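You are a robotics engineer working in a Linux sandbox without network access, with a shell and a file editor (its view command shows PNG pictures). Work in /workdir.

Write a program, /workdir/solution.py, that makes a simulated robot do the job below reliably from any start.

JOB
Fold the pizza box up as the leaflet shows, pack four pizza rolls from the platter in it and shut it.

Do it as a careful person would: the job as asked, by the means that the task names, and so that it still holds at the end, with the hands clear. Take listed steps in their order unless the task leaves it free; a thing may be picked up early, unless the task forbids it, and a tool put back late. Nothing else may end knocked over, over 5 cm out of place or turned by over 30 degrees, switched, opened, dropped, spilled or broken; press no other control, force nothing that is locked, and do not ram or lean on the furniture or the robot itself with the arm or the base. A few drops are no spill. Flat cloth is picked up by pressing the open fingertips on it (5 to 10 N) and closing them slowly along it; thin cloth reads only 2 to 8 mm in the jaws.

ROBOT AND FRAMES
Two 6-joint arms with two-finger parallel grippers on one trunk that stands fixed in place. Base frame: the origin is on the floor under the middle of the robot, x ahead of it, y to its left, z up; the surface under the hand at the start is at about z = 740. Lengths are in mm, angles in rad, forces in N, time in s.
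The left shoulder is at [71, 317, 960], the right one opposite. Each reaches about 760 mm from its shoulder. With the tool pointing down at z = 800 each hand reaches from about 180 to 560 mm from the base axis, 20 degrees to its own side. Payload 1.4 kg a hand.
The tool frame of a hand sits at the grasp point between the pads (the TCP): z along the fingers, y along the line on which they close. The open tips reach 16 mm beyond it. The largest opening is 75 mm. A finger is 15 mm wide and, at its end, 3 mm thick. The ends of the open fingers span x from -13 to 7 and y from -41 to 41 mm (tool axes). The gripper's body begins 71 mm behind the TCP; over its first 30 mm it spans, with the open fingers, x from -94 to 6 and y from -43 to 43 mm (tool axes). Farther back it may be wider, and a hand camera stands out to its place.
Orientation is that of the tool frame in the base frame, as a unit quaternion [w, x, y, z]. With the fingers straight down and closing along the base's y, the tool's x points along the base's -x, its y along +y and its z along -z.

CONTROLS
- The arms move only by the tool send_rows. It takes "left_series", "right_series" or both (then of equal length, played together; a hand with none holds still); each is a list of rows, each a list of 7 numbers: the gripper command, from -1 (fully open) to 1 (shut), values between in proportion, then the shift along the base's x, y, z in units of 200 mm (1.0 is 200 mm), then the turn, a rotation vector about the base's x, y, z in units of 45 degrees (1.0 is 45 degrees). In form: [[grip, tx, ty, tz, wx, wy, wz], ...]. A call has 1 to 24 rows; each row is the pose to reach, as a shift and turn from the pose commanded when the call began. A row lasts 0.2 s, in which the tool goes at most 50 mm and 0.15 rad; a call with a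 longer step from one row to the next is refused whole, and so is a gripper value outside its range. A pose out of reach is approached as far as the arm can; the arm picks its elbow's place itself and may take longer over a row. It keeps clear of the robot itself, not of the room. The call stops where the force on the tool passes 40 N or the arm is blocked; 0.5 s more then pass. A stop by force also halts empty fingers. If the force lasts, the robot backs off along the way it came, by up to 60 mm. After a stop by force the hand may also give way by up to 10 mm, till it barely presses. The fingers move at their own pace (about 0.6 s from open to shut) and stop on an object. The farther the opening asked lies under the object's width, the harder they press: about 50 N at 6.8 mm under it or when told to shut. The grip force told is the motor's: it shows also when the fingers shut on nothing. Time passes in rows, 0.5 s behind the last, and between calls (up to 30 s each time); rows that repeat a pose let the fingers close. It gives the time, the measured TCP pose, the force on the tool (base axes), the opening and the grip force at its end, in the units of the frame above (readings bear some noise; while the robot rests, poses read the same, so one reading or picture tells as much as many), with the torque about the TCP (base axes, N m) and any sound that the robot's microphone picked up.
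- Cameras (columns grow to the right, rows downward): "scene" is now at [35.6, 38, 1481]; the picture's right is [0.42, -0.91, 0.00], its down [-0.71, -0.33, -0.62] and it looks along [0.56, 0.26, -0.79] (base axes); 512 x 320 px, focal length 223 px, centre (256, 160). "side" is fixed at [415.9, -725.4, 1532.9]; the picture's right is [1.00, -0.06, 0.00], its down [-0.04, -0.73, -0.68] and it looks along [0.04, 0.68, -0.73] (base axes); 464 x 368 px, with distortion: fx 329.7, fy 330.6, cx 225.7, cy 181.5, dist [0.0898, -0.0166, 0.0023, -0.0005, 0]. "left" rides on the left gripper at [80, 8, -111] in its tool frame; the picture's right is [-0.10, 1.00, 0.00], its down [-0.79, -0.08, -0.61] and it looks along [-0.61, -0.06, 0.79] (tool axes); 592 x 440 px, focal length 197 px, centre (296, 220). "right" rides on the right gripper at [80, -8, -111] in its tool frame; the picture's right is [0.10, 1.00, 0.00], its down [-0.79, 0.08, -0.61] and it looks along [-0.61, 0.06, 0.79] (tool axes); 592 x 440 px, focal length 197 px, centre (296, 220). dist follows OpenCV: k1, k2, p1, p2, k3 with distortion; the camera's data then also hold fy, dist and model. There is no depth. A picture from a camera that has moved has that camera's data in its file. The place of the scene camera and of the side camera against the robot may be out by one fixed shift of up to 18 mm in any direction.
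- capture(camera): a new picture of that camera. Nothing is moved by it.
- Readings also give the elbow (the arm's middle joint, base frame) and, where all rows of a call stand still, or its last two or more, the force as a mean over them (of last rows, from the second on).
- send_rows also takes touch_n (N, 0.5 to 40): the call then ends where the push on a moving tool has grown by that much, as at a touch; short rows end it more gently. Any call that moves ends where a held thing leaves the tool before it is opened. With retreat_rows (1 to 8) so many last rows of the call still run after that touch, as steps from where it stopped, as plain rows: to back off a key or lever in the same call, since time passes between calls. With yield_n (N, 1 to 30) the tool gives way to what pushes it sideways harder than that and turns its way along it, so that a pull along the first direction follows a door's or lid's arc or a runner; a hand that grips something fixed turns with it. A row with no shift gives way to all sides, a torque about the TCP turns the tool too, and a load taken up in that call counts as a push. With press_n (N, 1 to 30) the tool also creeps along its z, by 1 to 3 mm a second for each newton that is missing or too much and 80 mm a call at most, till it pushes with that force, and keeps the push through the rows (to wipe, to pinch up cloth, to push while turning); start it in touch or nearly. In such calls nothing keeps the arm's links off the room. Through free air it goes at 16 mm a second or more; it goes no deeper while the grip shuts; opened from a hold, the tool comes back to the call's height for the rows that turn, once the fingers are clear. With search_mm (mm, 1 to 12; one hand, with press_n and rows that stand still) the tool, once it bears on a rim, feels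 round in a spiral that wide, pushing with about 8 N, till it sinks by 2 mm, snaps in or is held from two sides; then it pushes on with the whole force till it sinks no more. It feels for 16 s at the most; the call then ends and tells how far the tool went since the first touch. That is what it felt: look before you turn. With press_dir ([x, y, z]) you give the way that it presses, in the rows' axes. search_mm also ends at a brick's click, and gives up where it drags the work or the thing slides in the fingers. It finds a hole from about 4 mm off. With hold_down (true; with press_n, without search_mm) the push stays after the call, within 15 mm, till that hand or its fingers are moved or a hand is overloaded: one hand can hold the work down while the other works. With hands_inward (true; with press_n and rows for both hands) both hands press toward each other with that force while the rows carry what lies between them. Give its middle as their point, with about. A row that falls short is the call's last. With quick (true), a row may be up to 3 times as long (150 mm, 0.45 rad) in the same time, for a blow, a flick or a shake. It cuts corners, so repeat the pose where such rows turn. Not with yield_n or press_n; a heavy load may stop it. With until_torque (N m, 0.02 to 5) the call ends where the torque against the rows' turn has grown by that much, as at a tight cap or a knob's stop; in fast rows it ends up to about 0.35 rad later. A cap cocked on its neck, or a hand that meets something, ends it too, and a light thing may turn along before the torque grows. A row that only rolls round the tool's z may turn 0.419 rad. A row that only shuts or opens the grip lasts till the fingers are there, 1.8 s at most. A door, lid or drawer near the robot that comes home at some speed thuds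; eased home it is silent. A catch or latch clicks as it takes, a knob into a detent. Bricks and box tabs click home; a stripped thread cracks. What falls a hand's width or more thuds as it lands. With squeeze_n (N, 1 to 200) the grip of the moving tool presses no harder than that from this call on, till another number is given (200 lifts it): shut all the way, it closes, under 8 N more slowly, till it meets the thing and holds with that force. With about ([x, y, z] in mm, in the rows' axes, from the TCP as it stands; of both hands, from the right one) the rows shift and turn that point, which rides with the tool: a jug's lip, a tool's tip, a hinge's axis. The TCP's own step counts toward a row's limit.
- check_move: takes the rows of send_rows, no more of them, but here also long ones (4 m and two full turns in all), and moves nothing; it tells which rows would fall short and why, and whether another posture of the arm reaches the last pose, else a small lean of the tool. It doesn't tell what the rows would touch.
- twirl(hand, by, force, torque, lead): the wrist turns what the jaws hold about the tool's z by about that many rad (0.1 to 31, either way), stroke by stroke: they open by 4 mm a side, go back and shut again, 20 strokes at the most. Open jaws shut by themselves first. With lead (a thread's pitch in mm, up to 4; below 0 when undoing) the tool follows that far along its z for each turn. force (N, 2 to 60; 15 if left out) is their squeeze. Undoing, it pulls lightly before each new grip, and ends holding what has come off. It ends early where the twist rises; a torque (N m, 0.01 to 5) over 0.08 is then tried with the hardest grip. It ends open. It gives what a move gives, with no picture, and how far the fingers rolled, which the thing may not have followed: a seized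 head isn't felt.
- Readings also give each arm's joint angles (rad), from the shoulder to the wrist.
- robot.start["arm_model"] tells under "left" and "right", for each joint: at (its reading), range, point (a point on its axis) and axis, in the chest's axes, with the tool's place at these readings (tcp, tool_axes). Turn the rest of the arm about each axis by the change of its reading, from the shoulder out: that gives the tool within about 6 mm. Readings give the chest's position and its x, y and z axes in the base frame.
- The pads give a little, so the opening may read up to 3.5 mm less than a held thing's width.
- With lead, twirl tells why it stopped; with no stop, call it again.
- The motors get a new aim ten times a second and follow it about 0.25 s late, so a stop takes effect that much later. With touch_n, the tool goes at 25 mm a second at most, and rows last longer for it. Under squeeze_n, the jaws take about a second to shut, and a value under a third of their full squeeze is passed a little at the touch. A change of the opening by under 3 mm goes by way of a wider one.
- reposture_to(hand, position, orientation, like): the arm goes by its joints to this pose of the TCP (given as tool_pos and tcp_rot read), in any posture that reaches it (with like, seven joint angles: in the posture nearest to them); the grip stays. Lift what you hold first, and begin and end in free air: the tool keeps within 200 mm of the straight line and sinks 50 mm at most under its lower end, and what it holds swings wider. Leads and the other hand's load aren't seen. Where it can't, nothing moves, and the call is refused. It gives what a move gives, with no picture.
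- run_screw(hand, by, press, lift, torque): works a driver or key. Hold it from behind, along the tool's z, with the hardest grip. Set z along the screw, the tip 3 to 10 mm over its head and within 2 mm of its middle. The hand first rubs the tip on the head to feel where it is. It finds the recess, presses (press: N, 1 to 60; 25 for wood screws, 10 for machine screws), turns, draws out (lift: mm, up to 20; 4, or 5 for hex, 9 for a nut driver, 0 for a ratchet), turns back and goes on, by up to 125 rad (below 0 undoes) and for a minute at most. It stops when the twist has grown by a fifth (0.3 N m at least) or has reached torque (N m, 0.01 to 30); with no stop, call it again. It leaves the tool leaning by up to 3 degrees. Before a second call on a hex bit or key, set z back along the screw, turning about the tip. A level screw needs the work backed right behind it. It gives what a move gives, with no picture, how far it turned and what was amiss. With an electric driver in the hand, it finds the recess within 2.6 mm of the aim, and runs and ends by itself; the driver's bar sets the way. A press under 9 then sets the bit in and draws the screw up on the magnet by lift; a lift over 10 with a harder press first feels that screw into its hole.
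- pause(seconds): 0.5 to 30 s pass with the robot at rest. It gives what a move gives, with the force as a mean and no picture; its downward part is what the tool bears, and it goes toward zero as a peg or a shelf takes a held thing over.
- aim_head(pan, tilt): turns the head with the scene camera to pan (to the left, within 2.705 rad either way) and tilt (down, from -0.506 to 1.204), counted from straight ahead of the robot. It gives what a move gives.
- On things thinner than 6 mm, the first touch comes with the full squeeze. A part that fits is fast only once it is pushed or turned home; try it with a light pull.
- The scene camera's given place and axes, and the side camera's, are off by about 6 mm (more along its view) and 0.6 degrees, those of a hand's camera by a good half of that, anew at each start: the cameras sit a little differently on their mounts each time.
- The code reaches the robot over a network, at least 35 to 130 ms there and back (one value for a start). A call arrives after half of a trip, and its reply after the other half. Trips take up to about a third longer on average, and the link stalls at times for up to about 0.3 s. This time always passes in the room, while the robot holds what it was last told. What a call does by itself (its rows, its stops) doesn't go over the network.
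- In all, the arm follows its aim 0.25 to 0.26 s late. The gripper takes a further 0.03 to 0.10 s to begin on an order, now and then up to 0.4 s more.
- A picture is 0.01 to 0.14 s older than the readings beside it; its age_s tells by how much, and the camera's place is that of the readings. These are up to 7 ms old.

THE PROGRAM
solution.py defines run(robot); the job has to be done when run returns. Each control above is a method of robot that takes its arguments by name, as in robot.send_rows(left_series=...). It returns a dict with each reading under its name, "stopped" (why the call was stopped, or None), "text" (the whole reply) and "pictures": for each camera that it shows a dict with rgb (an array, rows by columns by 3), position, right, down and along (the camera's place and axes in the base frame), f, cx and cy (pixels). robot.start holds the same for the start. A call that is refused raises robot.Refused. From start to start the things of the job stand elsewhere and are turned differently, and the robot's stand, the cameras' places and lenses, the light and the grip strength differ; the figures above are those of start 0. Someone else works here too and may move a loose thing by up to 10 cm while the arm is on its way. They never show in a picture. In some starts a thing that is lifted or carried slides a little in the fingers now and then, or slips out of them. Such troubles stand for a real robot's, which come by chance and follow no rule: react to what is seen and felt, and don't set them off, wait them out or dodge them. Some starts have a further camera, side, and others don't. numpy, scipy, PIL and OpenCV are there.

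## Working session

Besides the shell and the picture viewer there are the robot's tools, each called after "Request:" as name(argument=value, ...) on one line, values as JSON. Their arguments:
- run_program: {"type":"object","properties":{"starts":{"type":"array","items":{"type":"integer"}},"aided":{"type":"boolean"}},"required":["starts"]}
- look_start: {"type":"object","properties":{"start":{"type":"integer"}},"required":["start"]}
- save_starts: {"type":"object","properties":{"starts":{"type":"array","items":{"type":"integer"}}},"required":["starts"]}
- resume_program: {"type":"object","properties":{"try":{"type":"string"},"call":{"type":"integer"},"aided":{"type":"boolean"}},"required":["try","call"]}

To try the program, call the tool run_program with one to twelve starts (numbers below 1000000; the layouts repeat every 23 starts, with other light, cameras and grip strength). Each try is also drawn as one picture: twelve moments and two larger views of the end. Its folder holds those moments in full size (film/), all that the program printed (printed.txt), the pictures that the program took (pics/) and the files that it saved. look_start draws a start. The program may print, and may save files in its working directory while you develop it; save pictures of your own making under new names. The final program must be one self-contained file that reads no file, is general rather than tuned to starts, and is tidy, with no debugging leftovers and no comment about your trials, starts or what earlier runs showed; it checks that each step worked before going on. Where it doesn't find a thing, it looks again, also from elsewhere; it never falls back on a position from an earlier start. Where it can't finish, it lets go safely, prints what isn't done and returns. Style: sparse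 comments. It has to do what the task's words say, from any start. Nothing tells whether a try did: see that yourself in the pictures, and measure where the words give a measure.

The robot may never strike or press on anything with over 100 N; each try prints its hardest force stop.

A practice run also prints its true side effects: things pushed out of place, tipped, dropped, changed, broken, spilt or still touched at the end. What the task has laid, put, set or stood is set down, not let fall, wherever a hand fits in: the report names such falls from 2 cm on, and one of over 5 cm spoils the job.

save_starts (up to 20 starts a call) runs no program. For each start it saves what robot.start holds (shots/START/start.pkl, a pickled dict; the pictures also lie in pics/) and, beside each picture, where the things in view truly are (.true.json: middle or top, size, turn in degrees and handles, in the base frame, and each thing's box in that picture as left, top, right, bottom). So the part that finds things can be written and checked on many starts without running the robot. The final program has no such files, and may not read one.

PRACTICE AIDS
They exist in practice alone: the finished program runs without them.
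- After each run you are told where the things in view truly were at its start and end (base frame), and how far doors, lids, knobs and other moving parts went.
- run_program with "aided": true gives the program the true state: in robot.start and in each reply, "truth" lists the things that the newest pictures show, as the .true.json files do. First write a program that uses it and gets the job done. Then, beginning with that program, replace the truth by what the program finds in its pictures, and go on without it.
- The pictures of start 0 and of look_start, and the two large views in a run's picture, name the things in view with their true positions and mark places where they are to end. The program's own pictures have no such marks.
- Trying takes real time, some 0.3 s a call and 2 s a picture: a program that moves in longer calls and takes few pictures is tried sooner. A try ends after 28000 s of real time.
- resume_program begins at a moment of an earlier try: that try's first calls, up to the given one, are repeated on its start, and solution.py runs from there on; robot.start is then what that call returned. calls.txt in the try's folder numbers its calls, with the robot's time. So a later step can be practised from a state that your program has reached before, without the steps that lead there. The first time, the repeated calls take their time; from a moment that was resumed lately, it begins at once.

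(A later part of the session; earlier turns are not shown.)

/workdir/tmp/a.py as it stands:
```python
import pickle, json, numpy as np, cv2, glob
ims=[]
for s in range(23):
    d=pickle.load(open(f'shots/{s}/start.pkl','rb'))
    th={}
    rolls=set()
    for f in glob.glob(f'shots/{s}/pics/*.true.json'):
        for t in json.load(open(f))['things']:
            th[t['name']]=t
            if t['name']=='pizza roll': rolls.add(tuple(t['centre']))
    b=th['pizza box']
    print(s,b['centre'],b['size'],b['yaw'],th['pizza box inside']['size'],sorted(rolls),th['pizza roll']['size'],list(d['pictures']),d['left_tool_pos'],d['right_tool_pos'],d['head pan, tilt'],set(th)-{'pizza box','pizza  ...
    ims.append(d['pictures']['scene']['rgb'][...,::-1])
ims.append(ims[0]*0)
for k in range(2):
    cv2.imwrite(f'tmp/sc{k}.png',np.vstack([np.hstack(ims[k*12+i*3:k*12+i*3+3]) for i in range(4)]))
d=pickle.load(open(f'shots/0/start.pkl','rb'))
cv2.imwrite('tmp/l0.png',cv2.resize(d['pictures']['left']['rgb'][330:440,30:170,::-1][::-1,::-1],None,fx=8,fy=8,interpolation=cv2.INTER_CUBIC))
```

View /workdir/tmp/sc0.png

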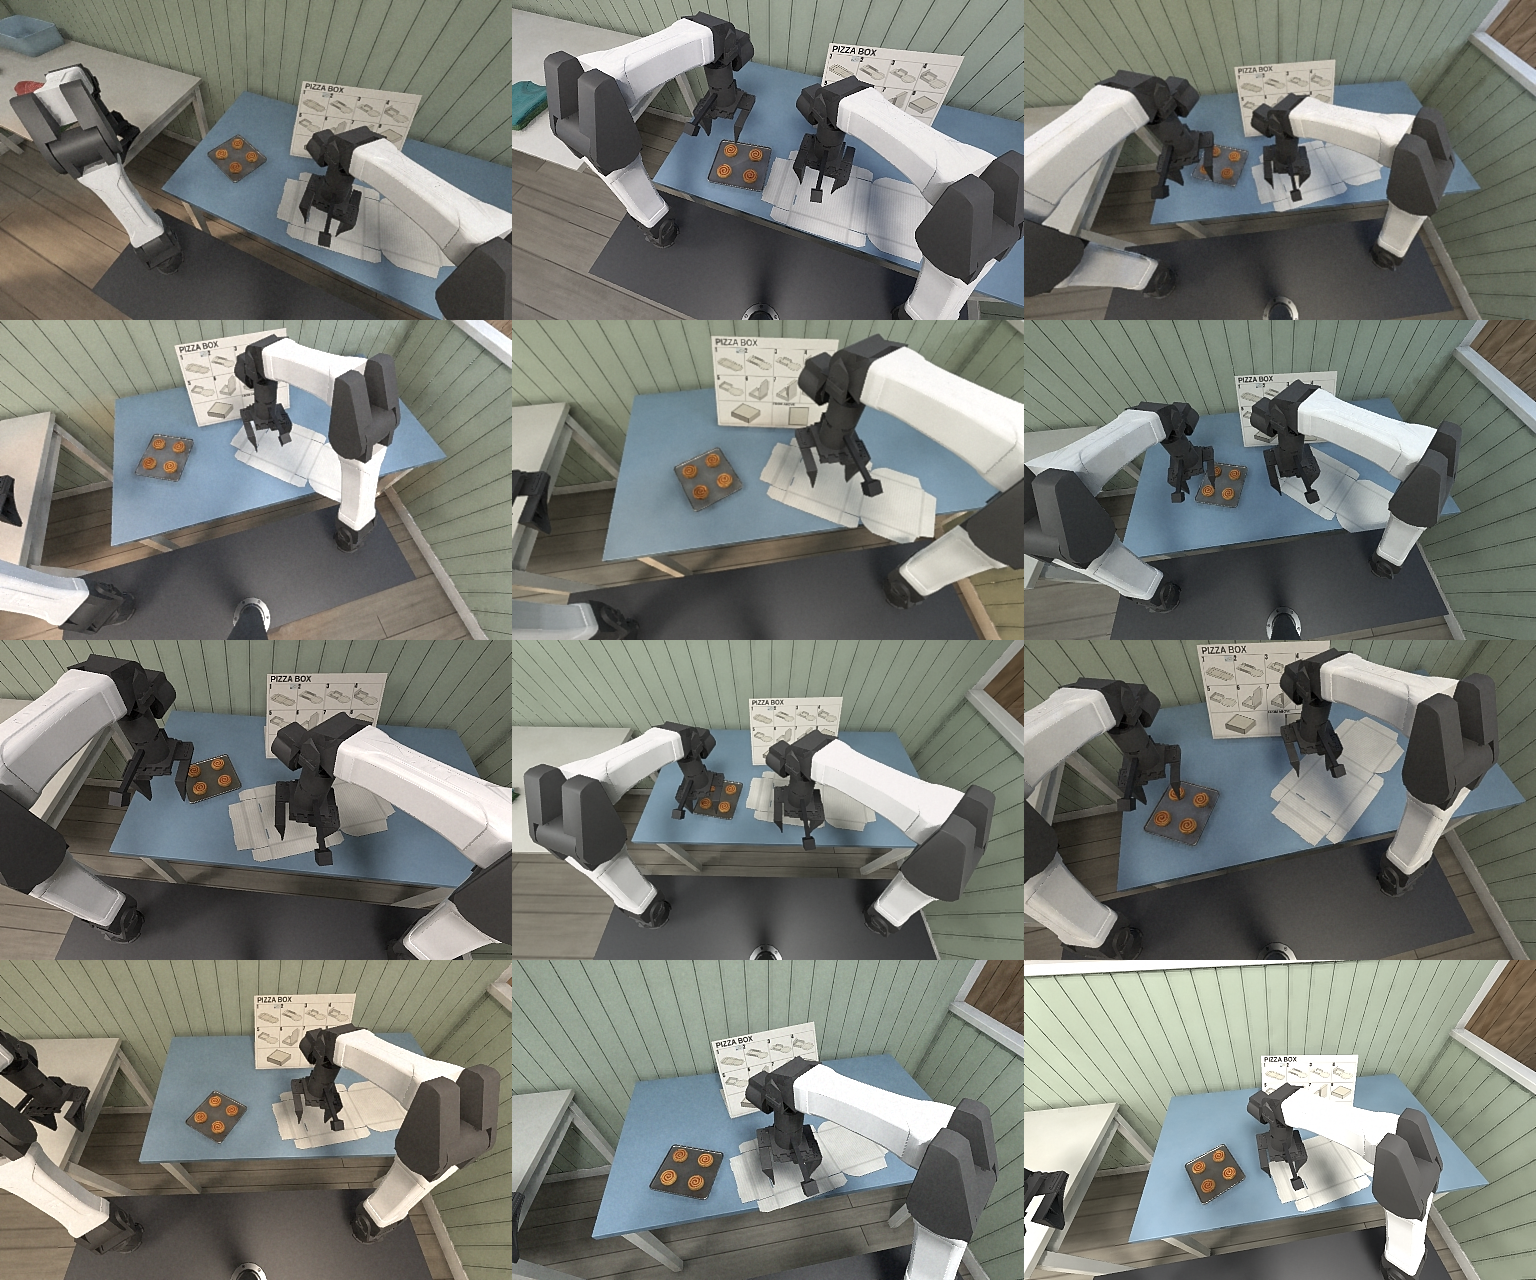

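View /workdir/tmp/l0.png

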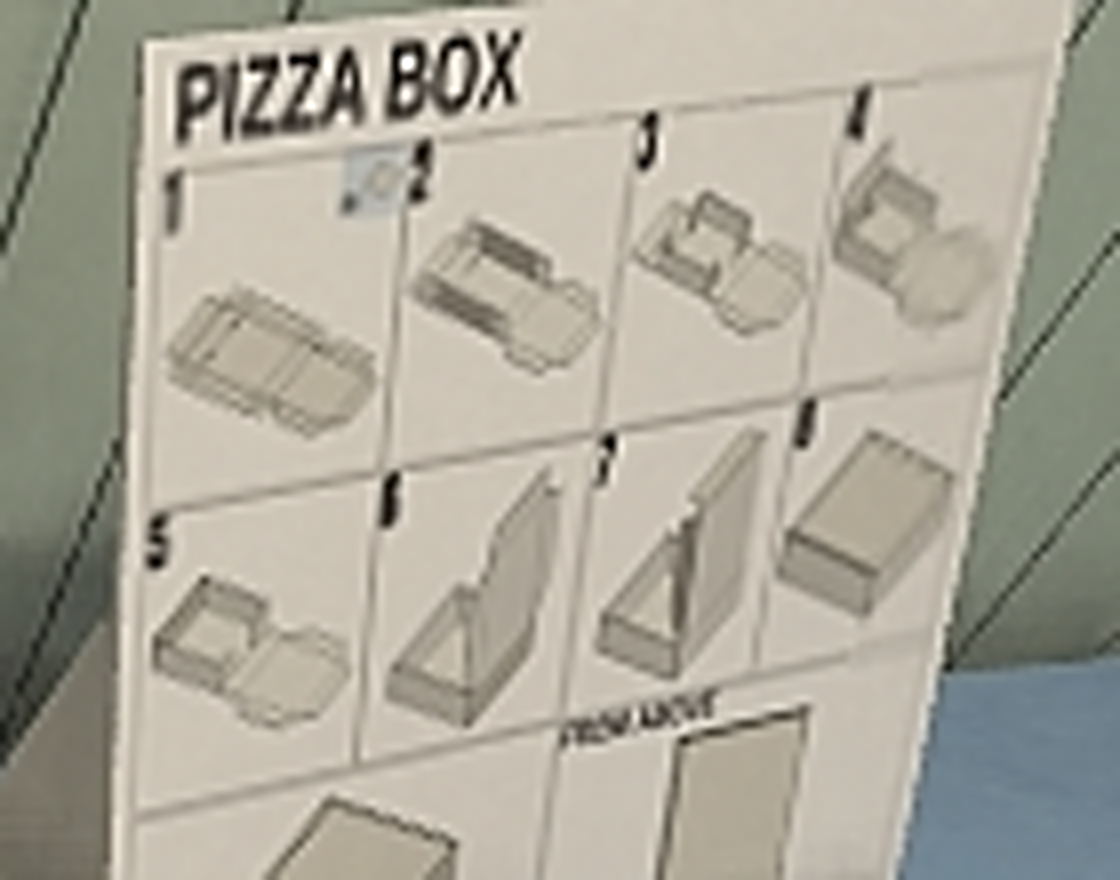

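```bash
cd /workdir; cat > tmp/b.py <<'E'
import pickle, numpy as np
d=pickle.load(open('shots/0/start.pkl','rb'))
def ray(p,u,v): 
    r=p['along']+p['right']*(u-p['cx'])/p['f']+p['down']*(v-p['cy'])/p['f']; return p['position'],r/np.linalg.norm(r)
p=d['pictures']['scene']; q=d['pictures']['side']
o,r=ray(p,293,155); print(o+r*(740-o[2])/r[2])
def tri(a,b):
    (o1,r1),(o2,r2)=a,b
    t=np.linalg.lstsq(np.c_[r1,-r2],o2-o1,rcond=None)[0]; return o1+r1*t[0],o2+r2*t[1]
print(tri(ray(p,303,82),ray(q,327,76)));print(tri(ray(p,421,94),ray(q,420,153)))
E
python3 tmp/b.py
cat > solution.py <<'E'
import numpy as np, os, cv2
from scipy.spatial.transform import Rotation as Rot
DOWN=np.diag([-1.,1,-1])
def run(robot):
    print(os.getcwd(), os.listdir('.'), os.path.exists('/workdir/tmp/a.py'))
    s=robot.start
    def pose(r,h):
        q=r[h+'_tcp_rot']; return np.array(r[h+'_tool_pos']),Rot.from_quat([*q[1:],q[0]]).as_matrix()
    cmd={h:pose(s,h) for h in('left','right')}
    def go(h,p,R,g=-1):
        p0,R0=cmd[h]; dp=np.array(p,float)-p0; w=Rot.from_matrix(R@R0.T).as_rotvec()
        n=int(max(np.linalg.norm(dp)/40,np.linalg.norm(w)/.12))+1
        rows=[[g,*(dp*k/n/200),*(w*k/n/(np.pi/4))] for k in range(1,n+1)]
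        r=robot.send_rows(**{h+'_series':[list(map(float,x)) for x in rows]})
        cmd[h]=(np.array(p,float),R); print(r['text'],list(r['pictures'])); return r
    ry=lambda a:Rot.from_euler('y',a,degrees=True).as_matrix()
    rz=lambda a:Rot.from_euler('z',a,degrees=True).as_matrix()
    go('right',[350,-350,1000],DOWN)
    robot.aim_head(pan=0.0,tilt=0.8); r=robot.capture(camera='scene'); print(r['text'],list(r))
    go('right',[560,0,950],ry(-60)@DOWN); robot.capture(camera='right')
    go('right',[640,0,900],ry(-65)@DOWN); robot.capture(camera='right')
    go('right',[640,-80,900],ry(-65)@DOWN); robot.capture(camera='right')
    go('right',[640,80,900],ry(-65)@DOWN); robot.capture(camera='right')
    go('right',[500,-60,850],DOWN); robot.capture(camera='right')
    go('right',[500,40,800],DOWN); robot.capture(camera='right')
    go('right',[500,-200,800],DOWN); robot.capture(camera='right')
    go('right',[520,-380,820],DOWN); robot.capture(camera='right')
E
```

```text
[657.36371525 151.81267503 740.        ]
(array([ 785.46812538,  193.46195854, 1006.85930887]), array([ 787.44898153,  194.66522498, 1010.38662275]))
(array([ 875.34455438, -202.96683932, 1014.93314237]), array([ 887.92421903, -196.14694338, 1034.07274856]))
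```

Request:
run_program(starts=[0])

```text
start 0: the program ran to its end; ended at 19 s after 19 calls; force stops 1, the hardest at 40 N; side effects: none; picture: runs/003_start0/film.png
truly, at the start (base frame, mm): pizza box middle [451.0, -81.0, 741.0], turned -172.0 degrees; pizza roll middle [540.0, 298.0, 754.0], turned 57.0 degrees; pizza box inside top [451.0, -82.0, 743.0], turned -172.0 degrees; pizza roll middle [577.0, 384.0, 754.0], turned -143.0 degrees; pizza roll middle [461.0, 332.0, 754.0], turned -23.0 degrees; pizza roll middle [498.0, 418.0, 754.0], turned 137.0 degrees; pizza box right front ear middle [320.0, 26.0, 741.0], turned to -0.0 degrees (shut 90.0, open 0.0); pizza box right side middle [336.0, -96.0, 741.0], turned to 0.0 degrees (shut 90.0, open 0.0); pizza box front wall middle [435.0, 39.0, 741.0], turned to -0.0 degrees (shut 90.0, open 0.0); pizza box wall top middle [432.0, 66.0, 741.0], turned to -0.0 degrees (shut 90.0, open 0.0); pizza box inner wall middle [428.0, 93.0, 741.0], turned to 0.0 degrees (shut 90.0, open 0.0); pizza box right back ear middle [352.0, -215.0, 741.0], turned to 0.0 degrees (shut 90.0, open 0.0); pizza box back wall middle [467.0, -200.0, 741.0], turned to -0.0 degrees (shut 90.0, open 0.0); pizza box left front ear middle [550.0, 56.0, 741.0], turned to -0.0 degrees (shut 90.0, open 0.0); pizza box left side middle [566.0, -65.0, 741.0], turned to 0.0 degrees (shut 90.0, open 0.0); pizza box right lid wing middle [377.0, -332.0, 741.0], turned to 0.0 degrees (shut 90.0, open 0.0)
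truly, at the end (base frame, mm): pizza box middle [451.0, -81.0, 741.0], turned -172.0 degrees; pizza roll middle [540.0, 298.0, 754.0], turned 57.0 degrees; pizza box inside top [451.0, -82.0, 743.0], turned -172.0 degrees; pizza roll middle [577.0, 384.0, 754.0], turned -143.0 degrees; pizza roll middle [461.0, 332.0, 754.0], turned -23.0 degrees; pizza roll middle [498.0, 418.0, 754.0], turned 137.0 degrees; pizza box lid flap middle [496.0, -425.0, 741.0], turned to 0.0 degrees (shut 90.0, open 0.0); pizza box left lid wing middle [587.0, -304.0, 741.0], turned to 0.0 degrees (shut 90.0, open 0.0); pizza box lid middle [482.0, -315.0, 741.0], turned to 0.0 degrees (shut 90.0, open 0.0); pizza box right lid wing middle [377.0, -332.0, 741.0], turned to 0.0 degrees (shut 90.0, open 0.0); pizza box left back ear middle [581.0, -185.0, 741.0], turned to 0.0 degrees (shut 90.0, open 0.0); pizza box back wall middle [467.0, -200.0, 741.0], turned to -0.0 degrees (shut 90.0, open 0.0); pizza box right back ear middle [352.0, -215.0, 741.0], turned to 0.0 degrees (shut 90.0, open 0.0); pizza box left side middle [566.0, -65.0, 741.0], turned to 0.0 degrees (shut 90.0, open 0.0); pizza box right side middle [336.0, -96.0, 741.0], turned to 0.0 degrees (shut 90.0, open 0.0); pizza box leaflet middle [768.0, -23.0, 873.0], turned -77.0 degrees
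truly, parts that move: pizza box right front ear turns from 90 (shut) to 0 (open) degrees: -0 at the start, -0 to -0 on the way, -0 at the end; pizza box right side turns from 90 (shut) to 0 (open) degrees: 0 at the start, 0 to 0 on the way, 0 at the end; pizza box front wall turns from 90 (shut) to 0 (open) degrees: -0 at the start, -0 to -0 on the way, -0 at the end; pizza box wall top turns from 90 (shut) to 0 (open) degrees: -0 at the start, -0 to -0 on the way, -0 at the end; pizza box inner wall turns from 90 (shut) to 0 (open) degrees: 0 at the start, 0 to 0 on the way, 0 at the end; pizza box right back ear turns from 90 (shut) to 0 (open) degrees: 0 at the start, 0 to 0 on the way, 0 at the end; pizza box back wall turns from 90 (shut) to 0 (open) degrees: -0 at the start, -0 to -0 on the way, -0 at the end; pizza box left front ear turns from 90 (shut) to 0 (open) degrees: -0 at the start, -0 to -0 on the way, -0 at the end
 1.0, 827.6]
right_tcp_rot: [0.245, -0.016, 0.969, -0.043]
right_force: [5.8, 4.4, -3.5]
right_wrist_torque: [-0.04, 0.03, -0.02]
right_finger_gap: 75.0
right_finger_force: 0.0
right_joint angles: [0.613, 1.267, 0.0, 0.449, 1.049, 1.913, 0.513]
right_elbow: [283.0, -144.0, 1039.0]
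right hand out of reach, approached as far as the arm can: row 1 (row 1: the arm is stretched; short by 35.0 mm and 0.0 rad)
right joints allow a turn about the tool's z of: [1.571, 0.0]
chest position: [-0.1, -0.0, 960.0]
chest axes: [[1.0, 0.0, -0.0001], [0.0, 1.0, 0.0], [0.0001, 0.0, 1.0]]
head pan, tilt: [0.002, 0.799]
stops so far: 1, the hardest at 40 N
stopped in row 2 (right hand): the force on the tool passed its limit at 40 N (the readings are from after the stop); the commanded pose is now the measured one []
t: 16.7
left_tool_pos: [217.7, 610.7, 952.2]
left_tcp_rot: [-0.001, -0.001, 1.0, 0.005]
left_force: [0.2, 0.1, 0.3]
left_wrist_torque: [0.01, 0.02, 0.0]
left_finger_gap: 75.0
left_finger_force: 0.2
left_joint angles: [-0.991, 0.375, 0.0, 1.487, 1.272, 1.578, -0.99]
left_elbow: [124.0, 398.0, 1205.8]
right_tool_pos: [560.7, -233.0, 843.1]
right_tcp_rot: [0.265, -0.012, 0.963, -0.035]
right_force: [4.5, 0.8, 2.2]
right_wrist_torque: [-0.05, 0.08, -0.03]
right_finger_gap: 75.0
right_finger_force: 0.1
right_joint angles: [0.173, 0.691, 0.0, 1.492, 0.435, 1.719, 0.106]
right_elbow: [244.9, -267.9, 1163.1]
right joints allow a turn about the tool's z of: [1.92, -2.094]
chest position: [-0.1, -0.0, 960.0]
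chest axes: [[1.0, 0.0, 0.0], [0.0, 1.0, 0.0], [0.0, 0.0, 1.0]]
head pan, tilt: [0.002, 0.799]
stops so far: 1, the hardest at 40 N []
t: 18.4
left_tool_pos: [218.0, 610.5, 952.2]
left_tcp_rot: [-0.001, -0.001, 1.0, 0.005]
left_force: [0.7, 0.7, -0.3]
left_wrist_torque: [0.01, 0.0, -0.02]
left_finger_gap: 75.0
left_finger_force: 0.0
left_joint angles: [-0.991, 0.375, 0.0, 1.487, 1.272, 1.578, -0.99]
left_elbow: [124.0, 398.0, 1205.8]
right_tool_pos: [574.1, -415.9, 857.3]
right_tcp_rot: [0.26, -0.013, 0.965, -0.036]
right_force: [-8.7, 1.6, -1.1]
right_wrist_torque: [-0.01, -0.08, -0.09]
right_finger_gap: 75.0
right_finger_force: 0.0
right_joint angles: [-0.216, 0.745, 0.0, 1.335, 0.531, 1.524, -0.23]
right_elbow: [255.1, -343.0, 1153.9]
right joints allow a turn about the tool's z of: [2.269, -1.745]
chest position: [-0.1, -0.0, 960.0]
chest axes: [[1.0, 0.0, 0.0], [0.0, 1.0, 0.0], [0.0, 0.0, 1.0]]
head pan, tilt: [0.002, 0.799]
stops so far: 1, the hardest at 40 N []
```

```bash
cd /workdir; ls -R runs/003_start0; cat runs/003_start0/calls.txt; grep -v '^left\|^chest\|^head' runs/003_start0/printed.txt | cut -c1-400
```

```text
runs/003_start0:
calls.txt
film
film.png
pics
printed.txt
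solution.py

runs/003_start0/film:
00_0s.png
01_0s.png
02_4s.png
03_4s.png
04_4s.png
05_9s.png
06_9s.png
07_15s.png
08_15s.png
09_15s.png
10_19s.png
11_19s.png

runs/003_start0/pics:
000_left.json
000_left.png
000_right.json
000_right.png
000_scene.json
000_scene.png
000_side.json
000_side.png
003_scene.json
003_scene.png
005_right.json
005_right.png
007_right.json
007_right.png
010_right.json
010_right.png
012_right.json
012_right.png
014_right.json
014_right.png
016_right.json
016_right.png
019_right.json
019_right.png
021_right.json
021_right.png
1 2.4 s send_rows
2 3.8 s aim_head
3 4.0 s capture
4 6.8 s send_rows
5 6.9 s capture
6 8.1 s send_rows
7 8.2 s capture
8 9.5 s send_rows
9 9.6 s capture
10 11.2 s send_rows
11 11.3 s capture
12 13.1 s send_rows
13 13.2 s capture
14 14.5 s send_rows
15 14.6 s capture
16 16.7 s send_rows
17 16.8 s capture
18 18.4 s send_rows
19 18.5 s capture
/workdir/runs/003_start0 ['.link', 'solution.py', 'printed.txt', 'pics'] True
t: 2.4
right_tool_pos: [351.0, -352.1, 1000.9]
right_tcp_rot: [0.002, -0.002, 1.0, -0.005]
right_force: [-5.2, 1.1, -3.3]
right_wrist_torque: [-0.03, -0.04, -0.02]
right_finger_gap: 75.0
right_finger_force: 0.0
right_joint angles: [-0.148, 0.255, 0.0, 1.452, 1.429, 1.581, -0.152]
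right_elbow: [146.0, -312.8, 1215.0]
right joints allow a turn about the tool's z of: [2.269, -1.92]
taken ['stopped', 'text', 'taken', 'pictures']
t: 6.8
right_tool_pos: [558.1, 0.6, 951.8]
right_tcp_rot: [0.498, 0.0, 0.867, 0.002]
right_force: [-0.9, -0.7, 2.9]
right_wrist_torque: [-0.02, 0.15, 0.07]
right_finger_gap: 75.0
right_finger_force: 0.1
right_joint angles: [0.672, 0.634, 0.0, 1.4, 0.178, 2.138, 0.384]
right_elbow: [198.1, -190.0, 1173.1]
right joints allow a turn about the tool's z of: [1.571, -2.443]
t: 8.1
right_tool_pos: [639.4, 0.2, 905.3]
right_tcp_rot: [0.538, 0.003, 0.843, 0.003]
right_force: [-10.8, -6.7, -0.5]
right_wrist_torque: [0.09, -0.09, -0.09]
right_finger_gap: 75.0
right_finger_force: 0.0
right_joint angles: [0.592, 0.923, 0.0, 1.162, -0.005, 2.1, 0.281]
right_elbow: [251.0, -172.0, 1119.1]
right joints allow a turn about the tool's z of: [1.745, -2.269]
t: 9.5
right_tool_pos: [641.3, -81.0, 899.1]
right_tcp_rot: [0.535, 0.002, 0.845, 0.0]
right_force: [8.0, 4.7, -1.2]
right_wrist_torque: [-0.02, 0.06, -0.1]
right_finger_gap: 75.0
right_finger_force: 0.1
right_joint angles: [0.454, 0.775, 0.0, 1.459, -0.18, 1.981, 0.209]
right_elbow: [244.0, -210.1, 1148.0]
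right joints allow a turn about the tool's z of: [1.745, -2.269]
t: 11.2
right_tool_pos: [643.7, 80.4, 906.7]
right_tcp_rot: [0.542, 0.004, 0.84, 0.007]
right_force: [-9.1, -8.0, -0.4]
right_wrist_torque: [0.1, -0.08, 0.05]
right_finger_gap: 75.0
right_finger_force: 0.1
right_joint angles: [0.698, 1.276, 0.0, 0.471, 0.353, 2.189, 0.346]
right_elbow: [269.0, -125.0, 1036.9]
right joints allow a turn about the tool's z of: [1.745, 0.0]
t: 13.1
right_tool_pos: [575.5, 18.2, 882.5]
right_tcp_rot: [0.313, -0.002, 0.95, 0.003]
right_force: [-0.7, -0.3, -0.3]
right_wrist_torque: [0.0, 0.03, 0.05]
right_finger_gap: 75.0
right_finger_force: 0.1
right_joint angles: [0.613, 1.204, 0.0, 0.403, 0.986, 1.915, 0.511]
right_elbow: [277.9, -146.9, 1055.0]
right hand out of reach, approached as far as the arm can: row 5 (row 5: the arm can't take that pose from this posture; short by 9.0 mm and 0.052 rad)
right joints allow a turn about the tool's z of: [1.571, 0.0]
t: 14.5
right_tool_pos: [550.7, 1.0, 827.6]
right_tcp_rot: [0.245, -0.016, 0.969, -0.043]
right_force: [5.8, 4.4, -3.5]
right_wrist_torque: [-0.04, 0.03, -0.02]
right_finger_gap: 75.0
right_finger_force: 0.0
right_joint angles: [0.613, 1.267, 0.0, 0.449, 1.049, 1.913, 0.513]
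right_elbow: [283.0, -144.0, 1039.0]
right hand out of reach, approached as far as the arm can: row 1 (row 1: the arm is stretched; short by 35.0 mm and 0.0 rad)
right joints allow a turn about the tool's z of: [1.571, 0.0]
stops so far: 1, the hardest at 40 N
stopped in row 2 (right hand): the force on the tool passed its limit at 40 N (the readings are from after the stop); the commanded pose is now the measured one []
t: 16.7
right_tool_pos: [560.7, -233.0, 843.1]
right_tcp_rot: [0.265, -0.012, 0.963, -0.035]
right_force: [4.5, 0.8, 2.2]
right_wrist_torque: [-0.05, 0.08, -0.03]
right_finger_gap: 75.0
right_finger_force: 0.1
right_joint angles: [0.173, 0.691, 0.0, 1.492, 0.435, 1.719, 0.106]
right_elbow: [244.9, -267.9, 1163.1]
right joints allow a turn about the tool's z of: [1.92, -2.094]
stops so far: 1, the hardest at 40 N []
t: 18.4
right_tool_pos: [574.1, -415.9, 857.3]
right_tcp_rot: [0.26, -0.013, 0.965, -0.036]
right_force: [-8.7, 1.6, -1.1]
right_wrist_torque: [-0.01, -0.08, -0.09]
right_finger_gap: 75.0
right_finger_force: 0.0
right_joint angles: [-0.216, 0.745, 0.0, 1.335, 0.531, 1.524, -0.23]
right_elbow: [255.1, -343.0, 1153.9]
right joints allow a turn about the tool's z of: [2.269, -1.745]
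stops so far: 1, the hardest at 40 N []
```

View /workdir/runs/003_start0/film.png

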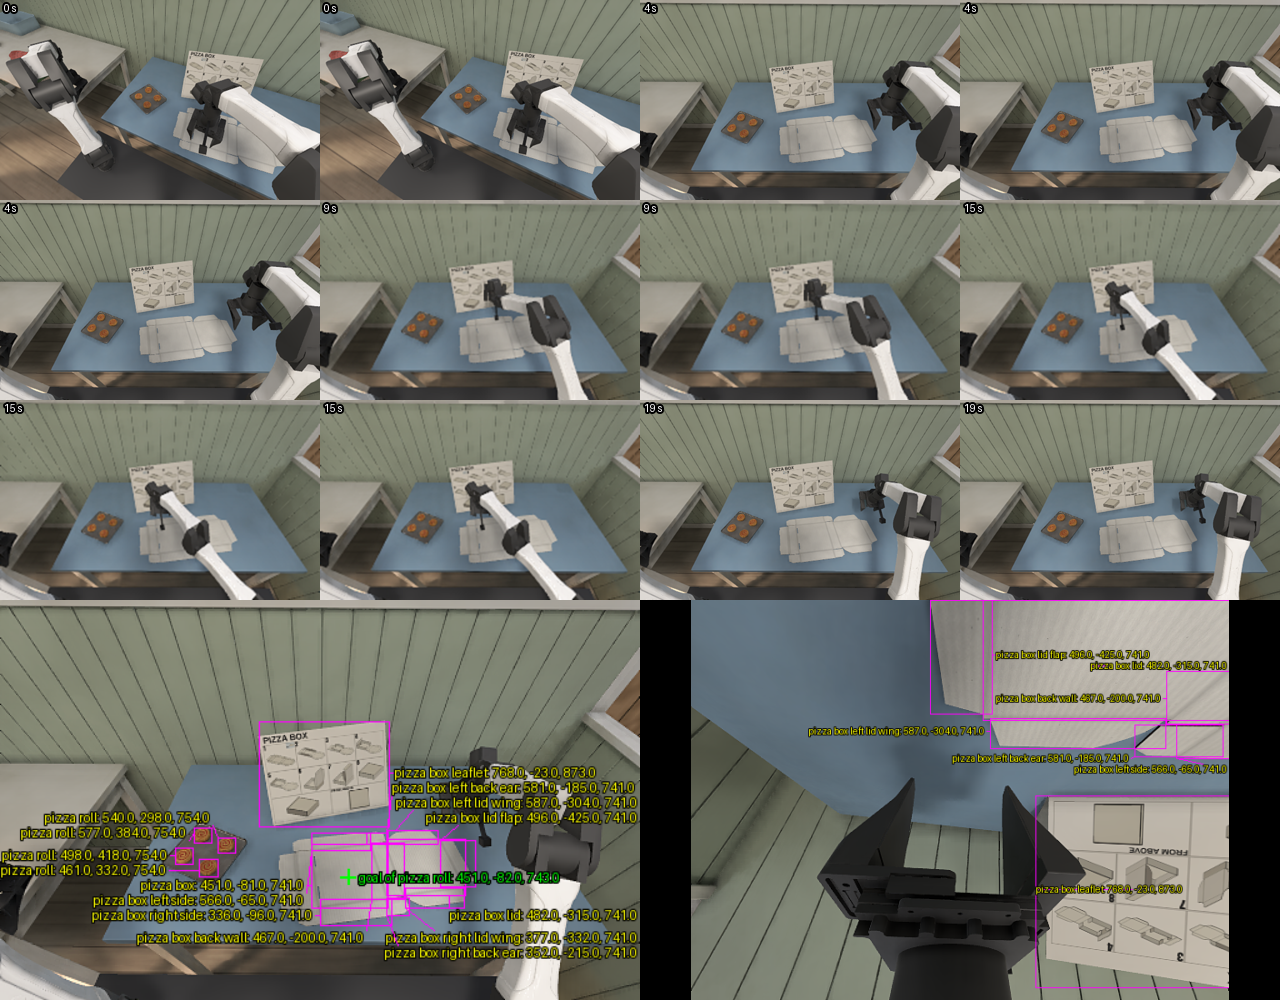

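```bash
cd /workdir; python3 -c "
import cv2,numpy as np
L=[cv2.imread(f'runs/003_start0/pics/{n:03d}_right.png')[::-1,::-1] for n in (5,7,10,12,14,16,19,21)]
cv2.imwrite('tmp/m.png',np.vstack([np.hstack(L[i:i+2]) for i in (0,2,4,6)]))
"
```

```text
(no output)
```

View /workdir/tmp/m.png

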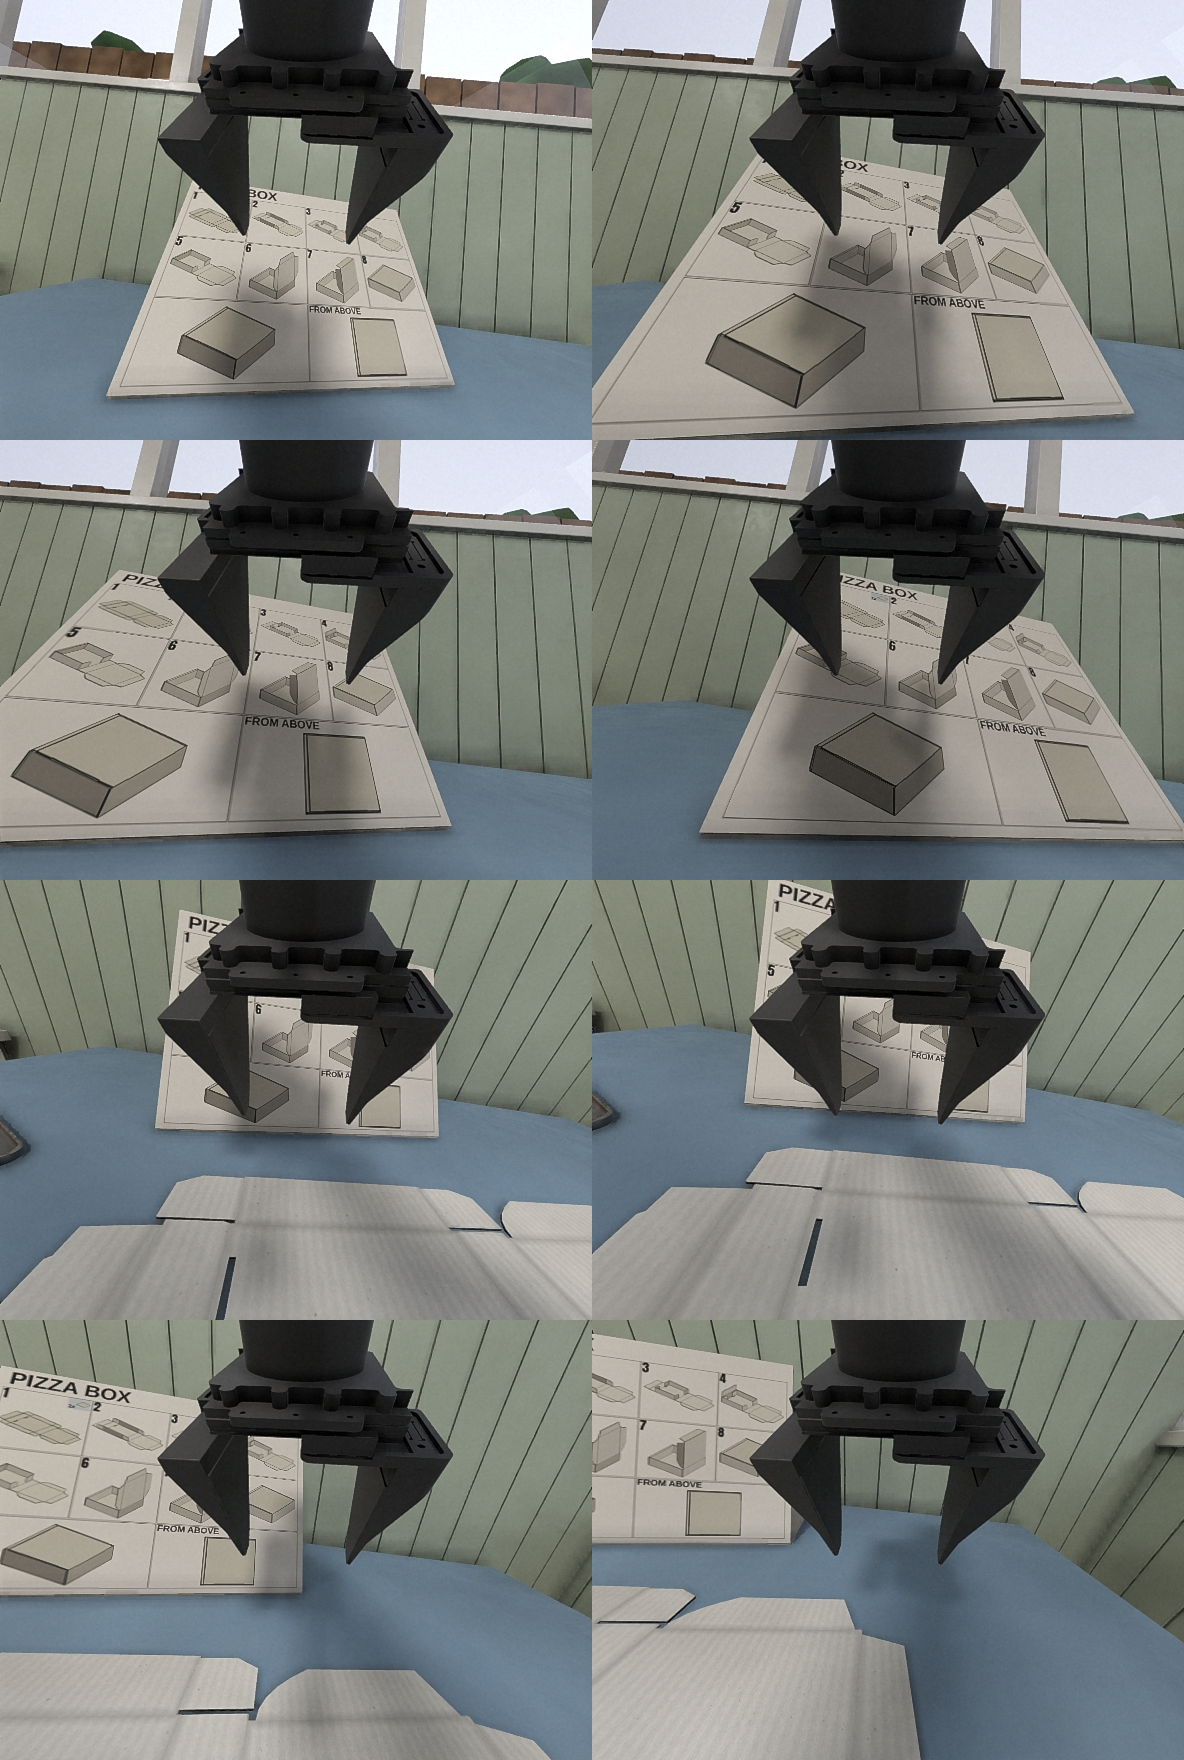

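```bash
cd /workdir; python3 -c "
import cv2,numpy as np
g=lambda n:cv2.imread(f'runs/003_start0/pics/{n:03d}_right.png')[::-1,::-1]
a=cv2.resize(g(19)[40:270,0:300],None,fx=4,fy=4,interpolation=cv2.INTER_CUBIC)
b=cv2.resize(g(21)[30:220,0:300],None,fx=4,fy=4,interpolation=cv2.INTER_CUBIC)
cv2.imwrite('tmp/m.png',np.vstack([a,b]))
"
```

```text
(no output)
```

View /workdir/tmp/m.png

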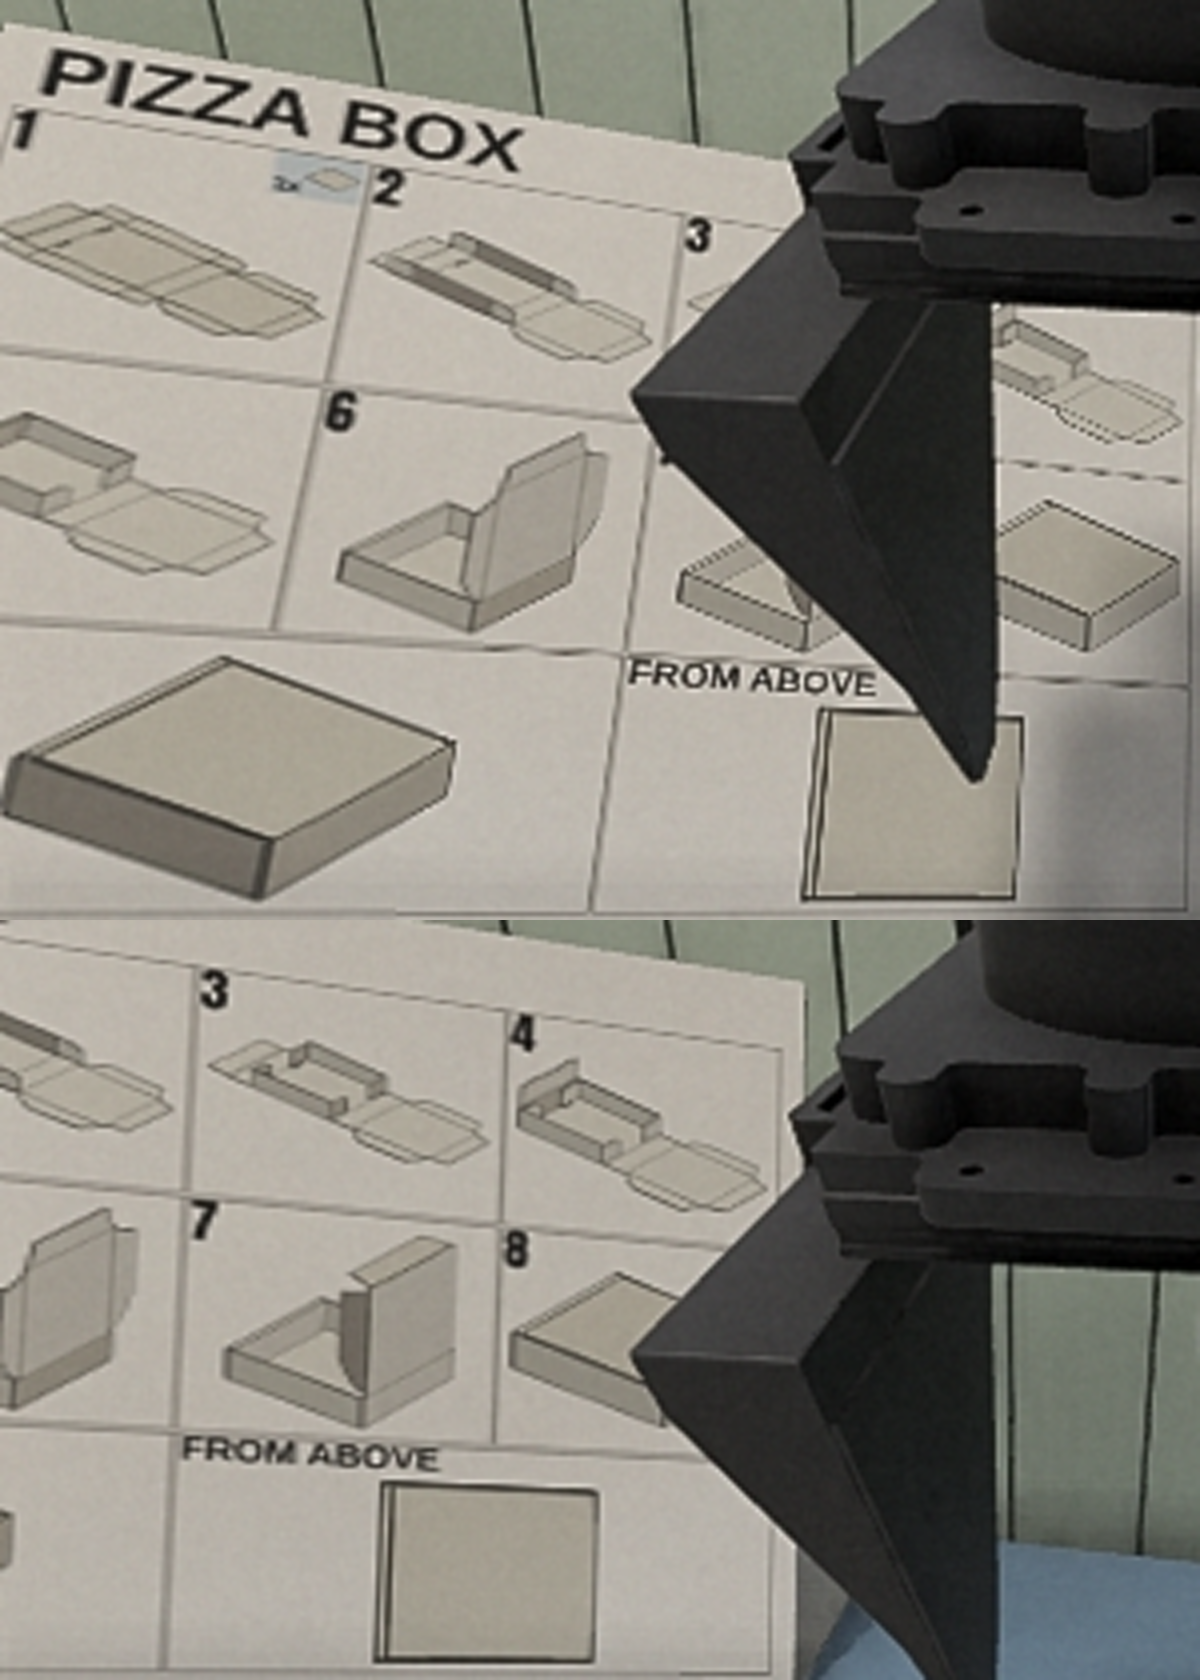

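```bash
cd /workdir; pip list 2>/dev/null | head -40; mkdir -p dev; cat > dev/kin.py <<'E'
import numpy as np
from scipy.spatial.transform import Rotation as Rot
rad=np.radians
def unit(v):
    v=np.asarray(v,float); return v/np.linalg.norm(v)
def rotv(w):
    w=np.asarray(w,float); a=np.sqrt(w@w)
    if a<1e-12: return np.eye(3)
    x,y,z=w/a; K=np.array([[0,-z,y],[z,0,-x],[-y,x,0]])
    return np.eye(3)+np.sin(a)*K+(1-np.cos(a))*K@K
def logr(R): return Rot.from_matrix(R).as_rotvec()
def rx(a): return rotv([rad(a),0,0])
def ry(a): return rotv([0,rad(a),0])
def rz(a): return rotv([0,0,rad(a)])
def T(R=None,p=(0,0,0)):
    M=np.eye(4); M[:3,3]=p
    if R is not None: M[:3,:3]=R
    return M
def inv(M): return T(M[:3,:3].T,-M[:3,:3].T@M[:3,3])
def ap(M,P): return np.asarray(P,float)@M[:3,:3].T+M[:3,3]
def about(p,w):
    R=rotv(w); p=np.asarray(p,float); return T(R,p-R@p)
DOWN=np.diag([-1.,1,-1])
J=[0,1,3,4,5,6]
class Chain:
    def __init__(s,start,h):
        m=start['arm_model'][h]; c=np.array(start['chest position'])
        s.q0=np.array(m['at'])[J]; s.lim=np.array(m['range'])[J]
        s.pt=np.array(m['point'])[J]+c; s.ax=np.array([unit(m['axis'][j]) for j in J])
        U,_,V=np.linalg.svd(np.array(m['tool_axes']).T)
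        s.M=T(U@V,np.array(m['tcp'])+c)
    def fk(s,q,full=False):
        A=np.eye(4); P=[];W=[]
        for i in range(6):
            P.append(ap(A,s.pt[i])); W.append(A[:3,:3]@s.ax[i])
            A=A@about(s.pt[i],s.ax[i]*(q[i]-s.q0[i]))
        A=A@s.M
        return (A,np.array(P),np.array(W)) if full else A
def pose_of(r,h):
    q=r[h+'_tcp_rot']; return T(Rot.from_quat([*q[1:],q[0]]).as_matrix(),r[h+'_tool_pos'])
E
cat > tmp/k.py <<'E'
import sys; sys.path.insert(0,'/workdir/dev')
from kin import *
import pickle
np.set_printoptions(precision=2,suppress=True)
for s in (0,1,2):
  d=pickle.load(open(f'/workdir/shots/{s}/start.pkl','rb'))
  for h in ('left','right'):
    c=Chain(d,h)
    A,P,W=c.fk([0,0,np.pi/2,np.pi/2,np.pi/2,0],True)
    print(h,A[:3].ravel(),P.ravel(),W.ravel(),sep='\n')
    p=d['pictures'][h]; C=T(np.c_[p['right'],p['down'],p['along']],p['position'])
    print((inv(pose_of(d,h))@C)[:3].ravel(),p['f'],p['rgb'].shape,{k:p[k] for k in p if k in('dist','fy','cx','cy')})
for s in range(23):
  d=pickle.load(open(f'/workdir/shots/{s}/start.pkl','rb'))
  print(s,[(c,p['rgb'].shape[:2],p['f'],p['cx'],p['cy'],'dist' in p) for c,p in d['pictures'].items()],d['scene']['position'],d['side']['position'],d['chest position'])
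E
python3 tmp/k.py
```

```text
left
[  -1.     -0.     -0.    280.87   -0.      1.     -0.    300.03    0.
   -0.     -1.   1043.68]
[  59.9   300.    919.1    79.9   299.93  960.     79.97  299.97 1224.05
  324.88  300.   1283.94  364.44  300.04 1209.95  324.91  299.96 1174.64]
[ 0.  0. -1. -0.  1.  0. -0.  1. -0. -0.  1. -0.  1. -0. -0.  0. -0.  1.]
[  -0.1    -0.79   -0.61   80.81    1.     -0.08   -0.06    8.05   -0.
   -0.61    0.79 -110.48] 197.3 (440, 592, 3) {'cx': 296.0, 'cy': 220.0}
right
[  -1.      0.      0.    280.98    0.      1.     -0.   -299.94   -0.
   -0.     -1.   1043.72]
[  59.9  -300.    919.1    79.88 -299.98  960.     79.92 -299.97 1223.99
  324.9  -300.   1284.03  364.41 -299.96 1210.01  324.87 -299.95 1174.72]
[ 0.  0.  1. -0.  1.  0. -0.  1. -0. -0.  1. -0. -1. -0. -0.  0. -0. -1.]
[   0.1    -0.79   -0.61   80.75    1.      0.08    0.06   -8.77   -0.
   -0.61    0.79 -111.04] 197.3 (440, 592, 3) {'cx': 296.0, 'cy': 220.0}
left
[  -1.     -0.     -0.    281.2    -0.      1.     -0.    300.1     0.
   -0.     -1.   1043.54]
[  60.2   300.1   919.     80.21  300.04  959.9    80.21  300.07 1223.88
  325.25  300.08 1283.86  364.69  300.07 1209.87  325.24  300.06 1174.56]
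[ 0.  0. -1.  0.  1.  0.  0.  1.  0.  0.  1.  0.  1. -0. -0.  0.  0.  1.]
[  -0.1    -0.79   -0.61   79.87    1.     -0.08   -0.06    6.84   -0.
   -0.61    0.79 -110.17] 197.3 (440, 592, 3) {'cx': 296.0, 'cy': 220.0}
right
[  -1.      0.     -0.    281.17    0.      1.      0.   -299.87    0.
    0.     -1.   1043.55]
[  60.2  -299.9   919.     80.23 -299.85  959.9    80.23 -299.83 1223.86
  325.19 -299.86 1283.89  364.77 -299.92 1209.87  325.2  -299.9  1174.58]
[ 0.  0.  1. -0.  1.  0. -0.  1.  0. -0.  1. -0. -1.  0. -0. -0.  0. -1.]
[   0.1    -0.79   -0.61   78.87    1.      0.08    0.06   -7.53   -0.
   -0.61    0.79 -111.  ] 197.3 (440, 592, 3) {'cx': 296.0, 'cy': 220.0}
left
[  -1.     -0.      0.    280.96   -0.      1.      0.    300.08   -0.
    0.     -1.   1043.57]
[  59.9   300.1   919.     79.92  300.1   959.9    79.91  300.12 1223.94
  324.89  300.14 1283.93  364.37  300.09 1209.89  324.89  300.06 1174.63]
[ 0.  0. -1. -0.  1.  0. -0.  1.  0. -0.  1. -0.  1.  0.  0. -0. -0.  1.]
[  -0.1    -0.79   -0.61   81.06    1.     -0.08   -0.06    8.16   -0.
   -0.61    0.79 -110.25] 197.3 (440, 592, 3) {'cx': 296.0, 'cy': 220.0}
right
[  -1.      0.      0.    280.92    0.      1.     -0.   -299.94   -0.
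   -0.     -1.   1043.62]
[  59.9  -299.9   919.     79.91 -299.82  959.9    79.88 -299.93 1223.87
  324.86 -299.85 1283.93  364.4  -299.92 1209.96  324.88 -299.88 1174.63]
[ 0.  0.  1.  0.  1.  0.  0.  1.  0.  0.  1.  0. -1.  0. -0.  0. -0. -1.]
[   0.1    -0.79   -0.61   80.8     1.      0.08    0.06   -9.04   -0.
   -0.61    0.79 -110.46] 197.3 (440, 592, 3) {'cx': 296.0, 'cy': 220.0}Traceback (most recent call last):
  File "/workdir/tmp/k.py", line 15, in <module>
    print(s,[(c,p['rgb'].shape[:2],p['f'],p['cx'],p['cy'],'dist' in p) for c,p in d['pictures'].items()],d['scene']['position'],d['side']['position'],d['chest position'])
                                                                                                         ~^^^^^^^^^
KeyError: 'scene'
```

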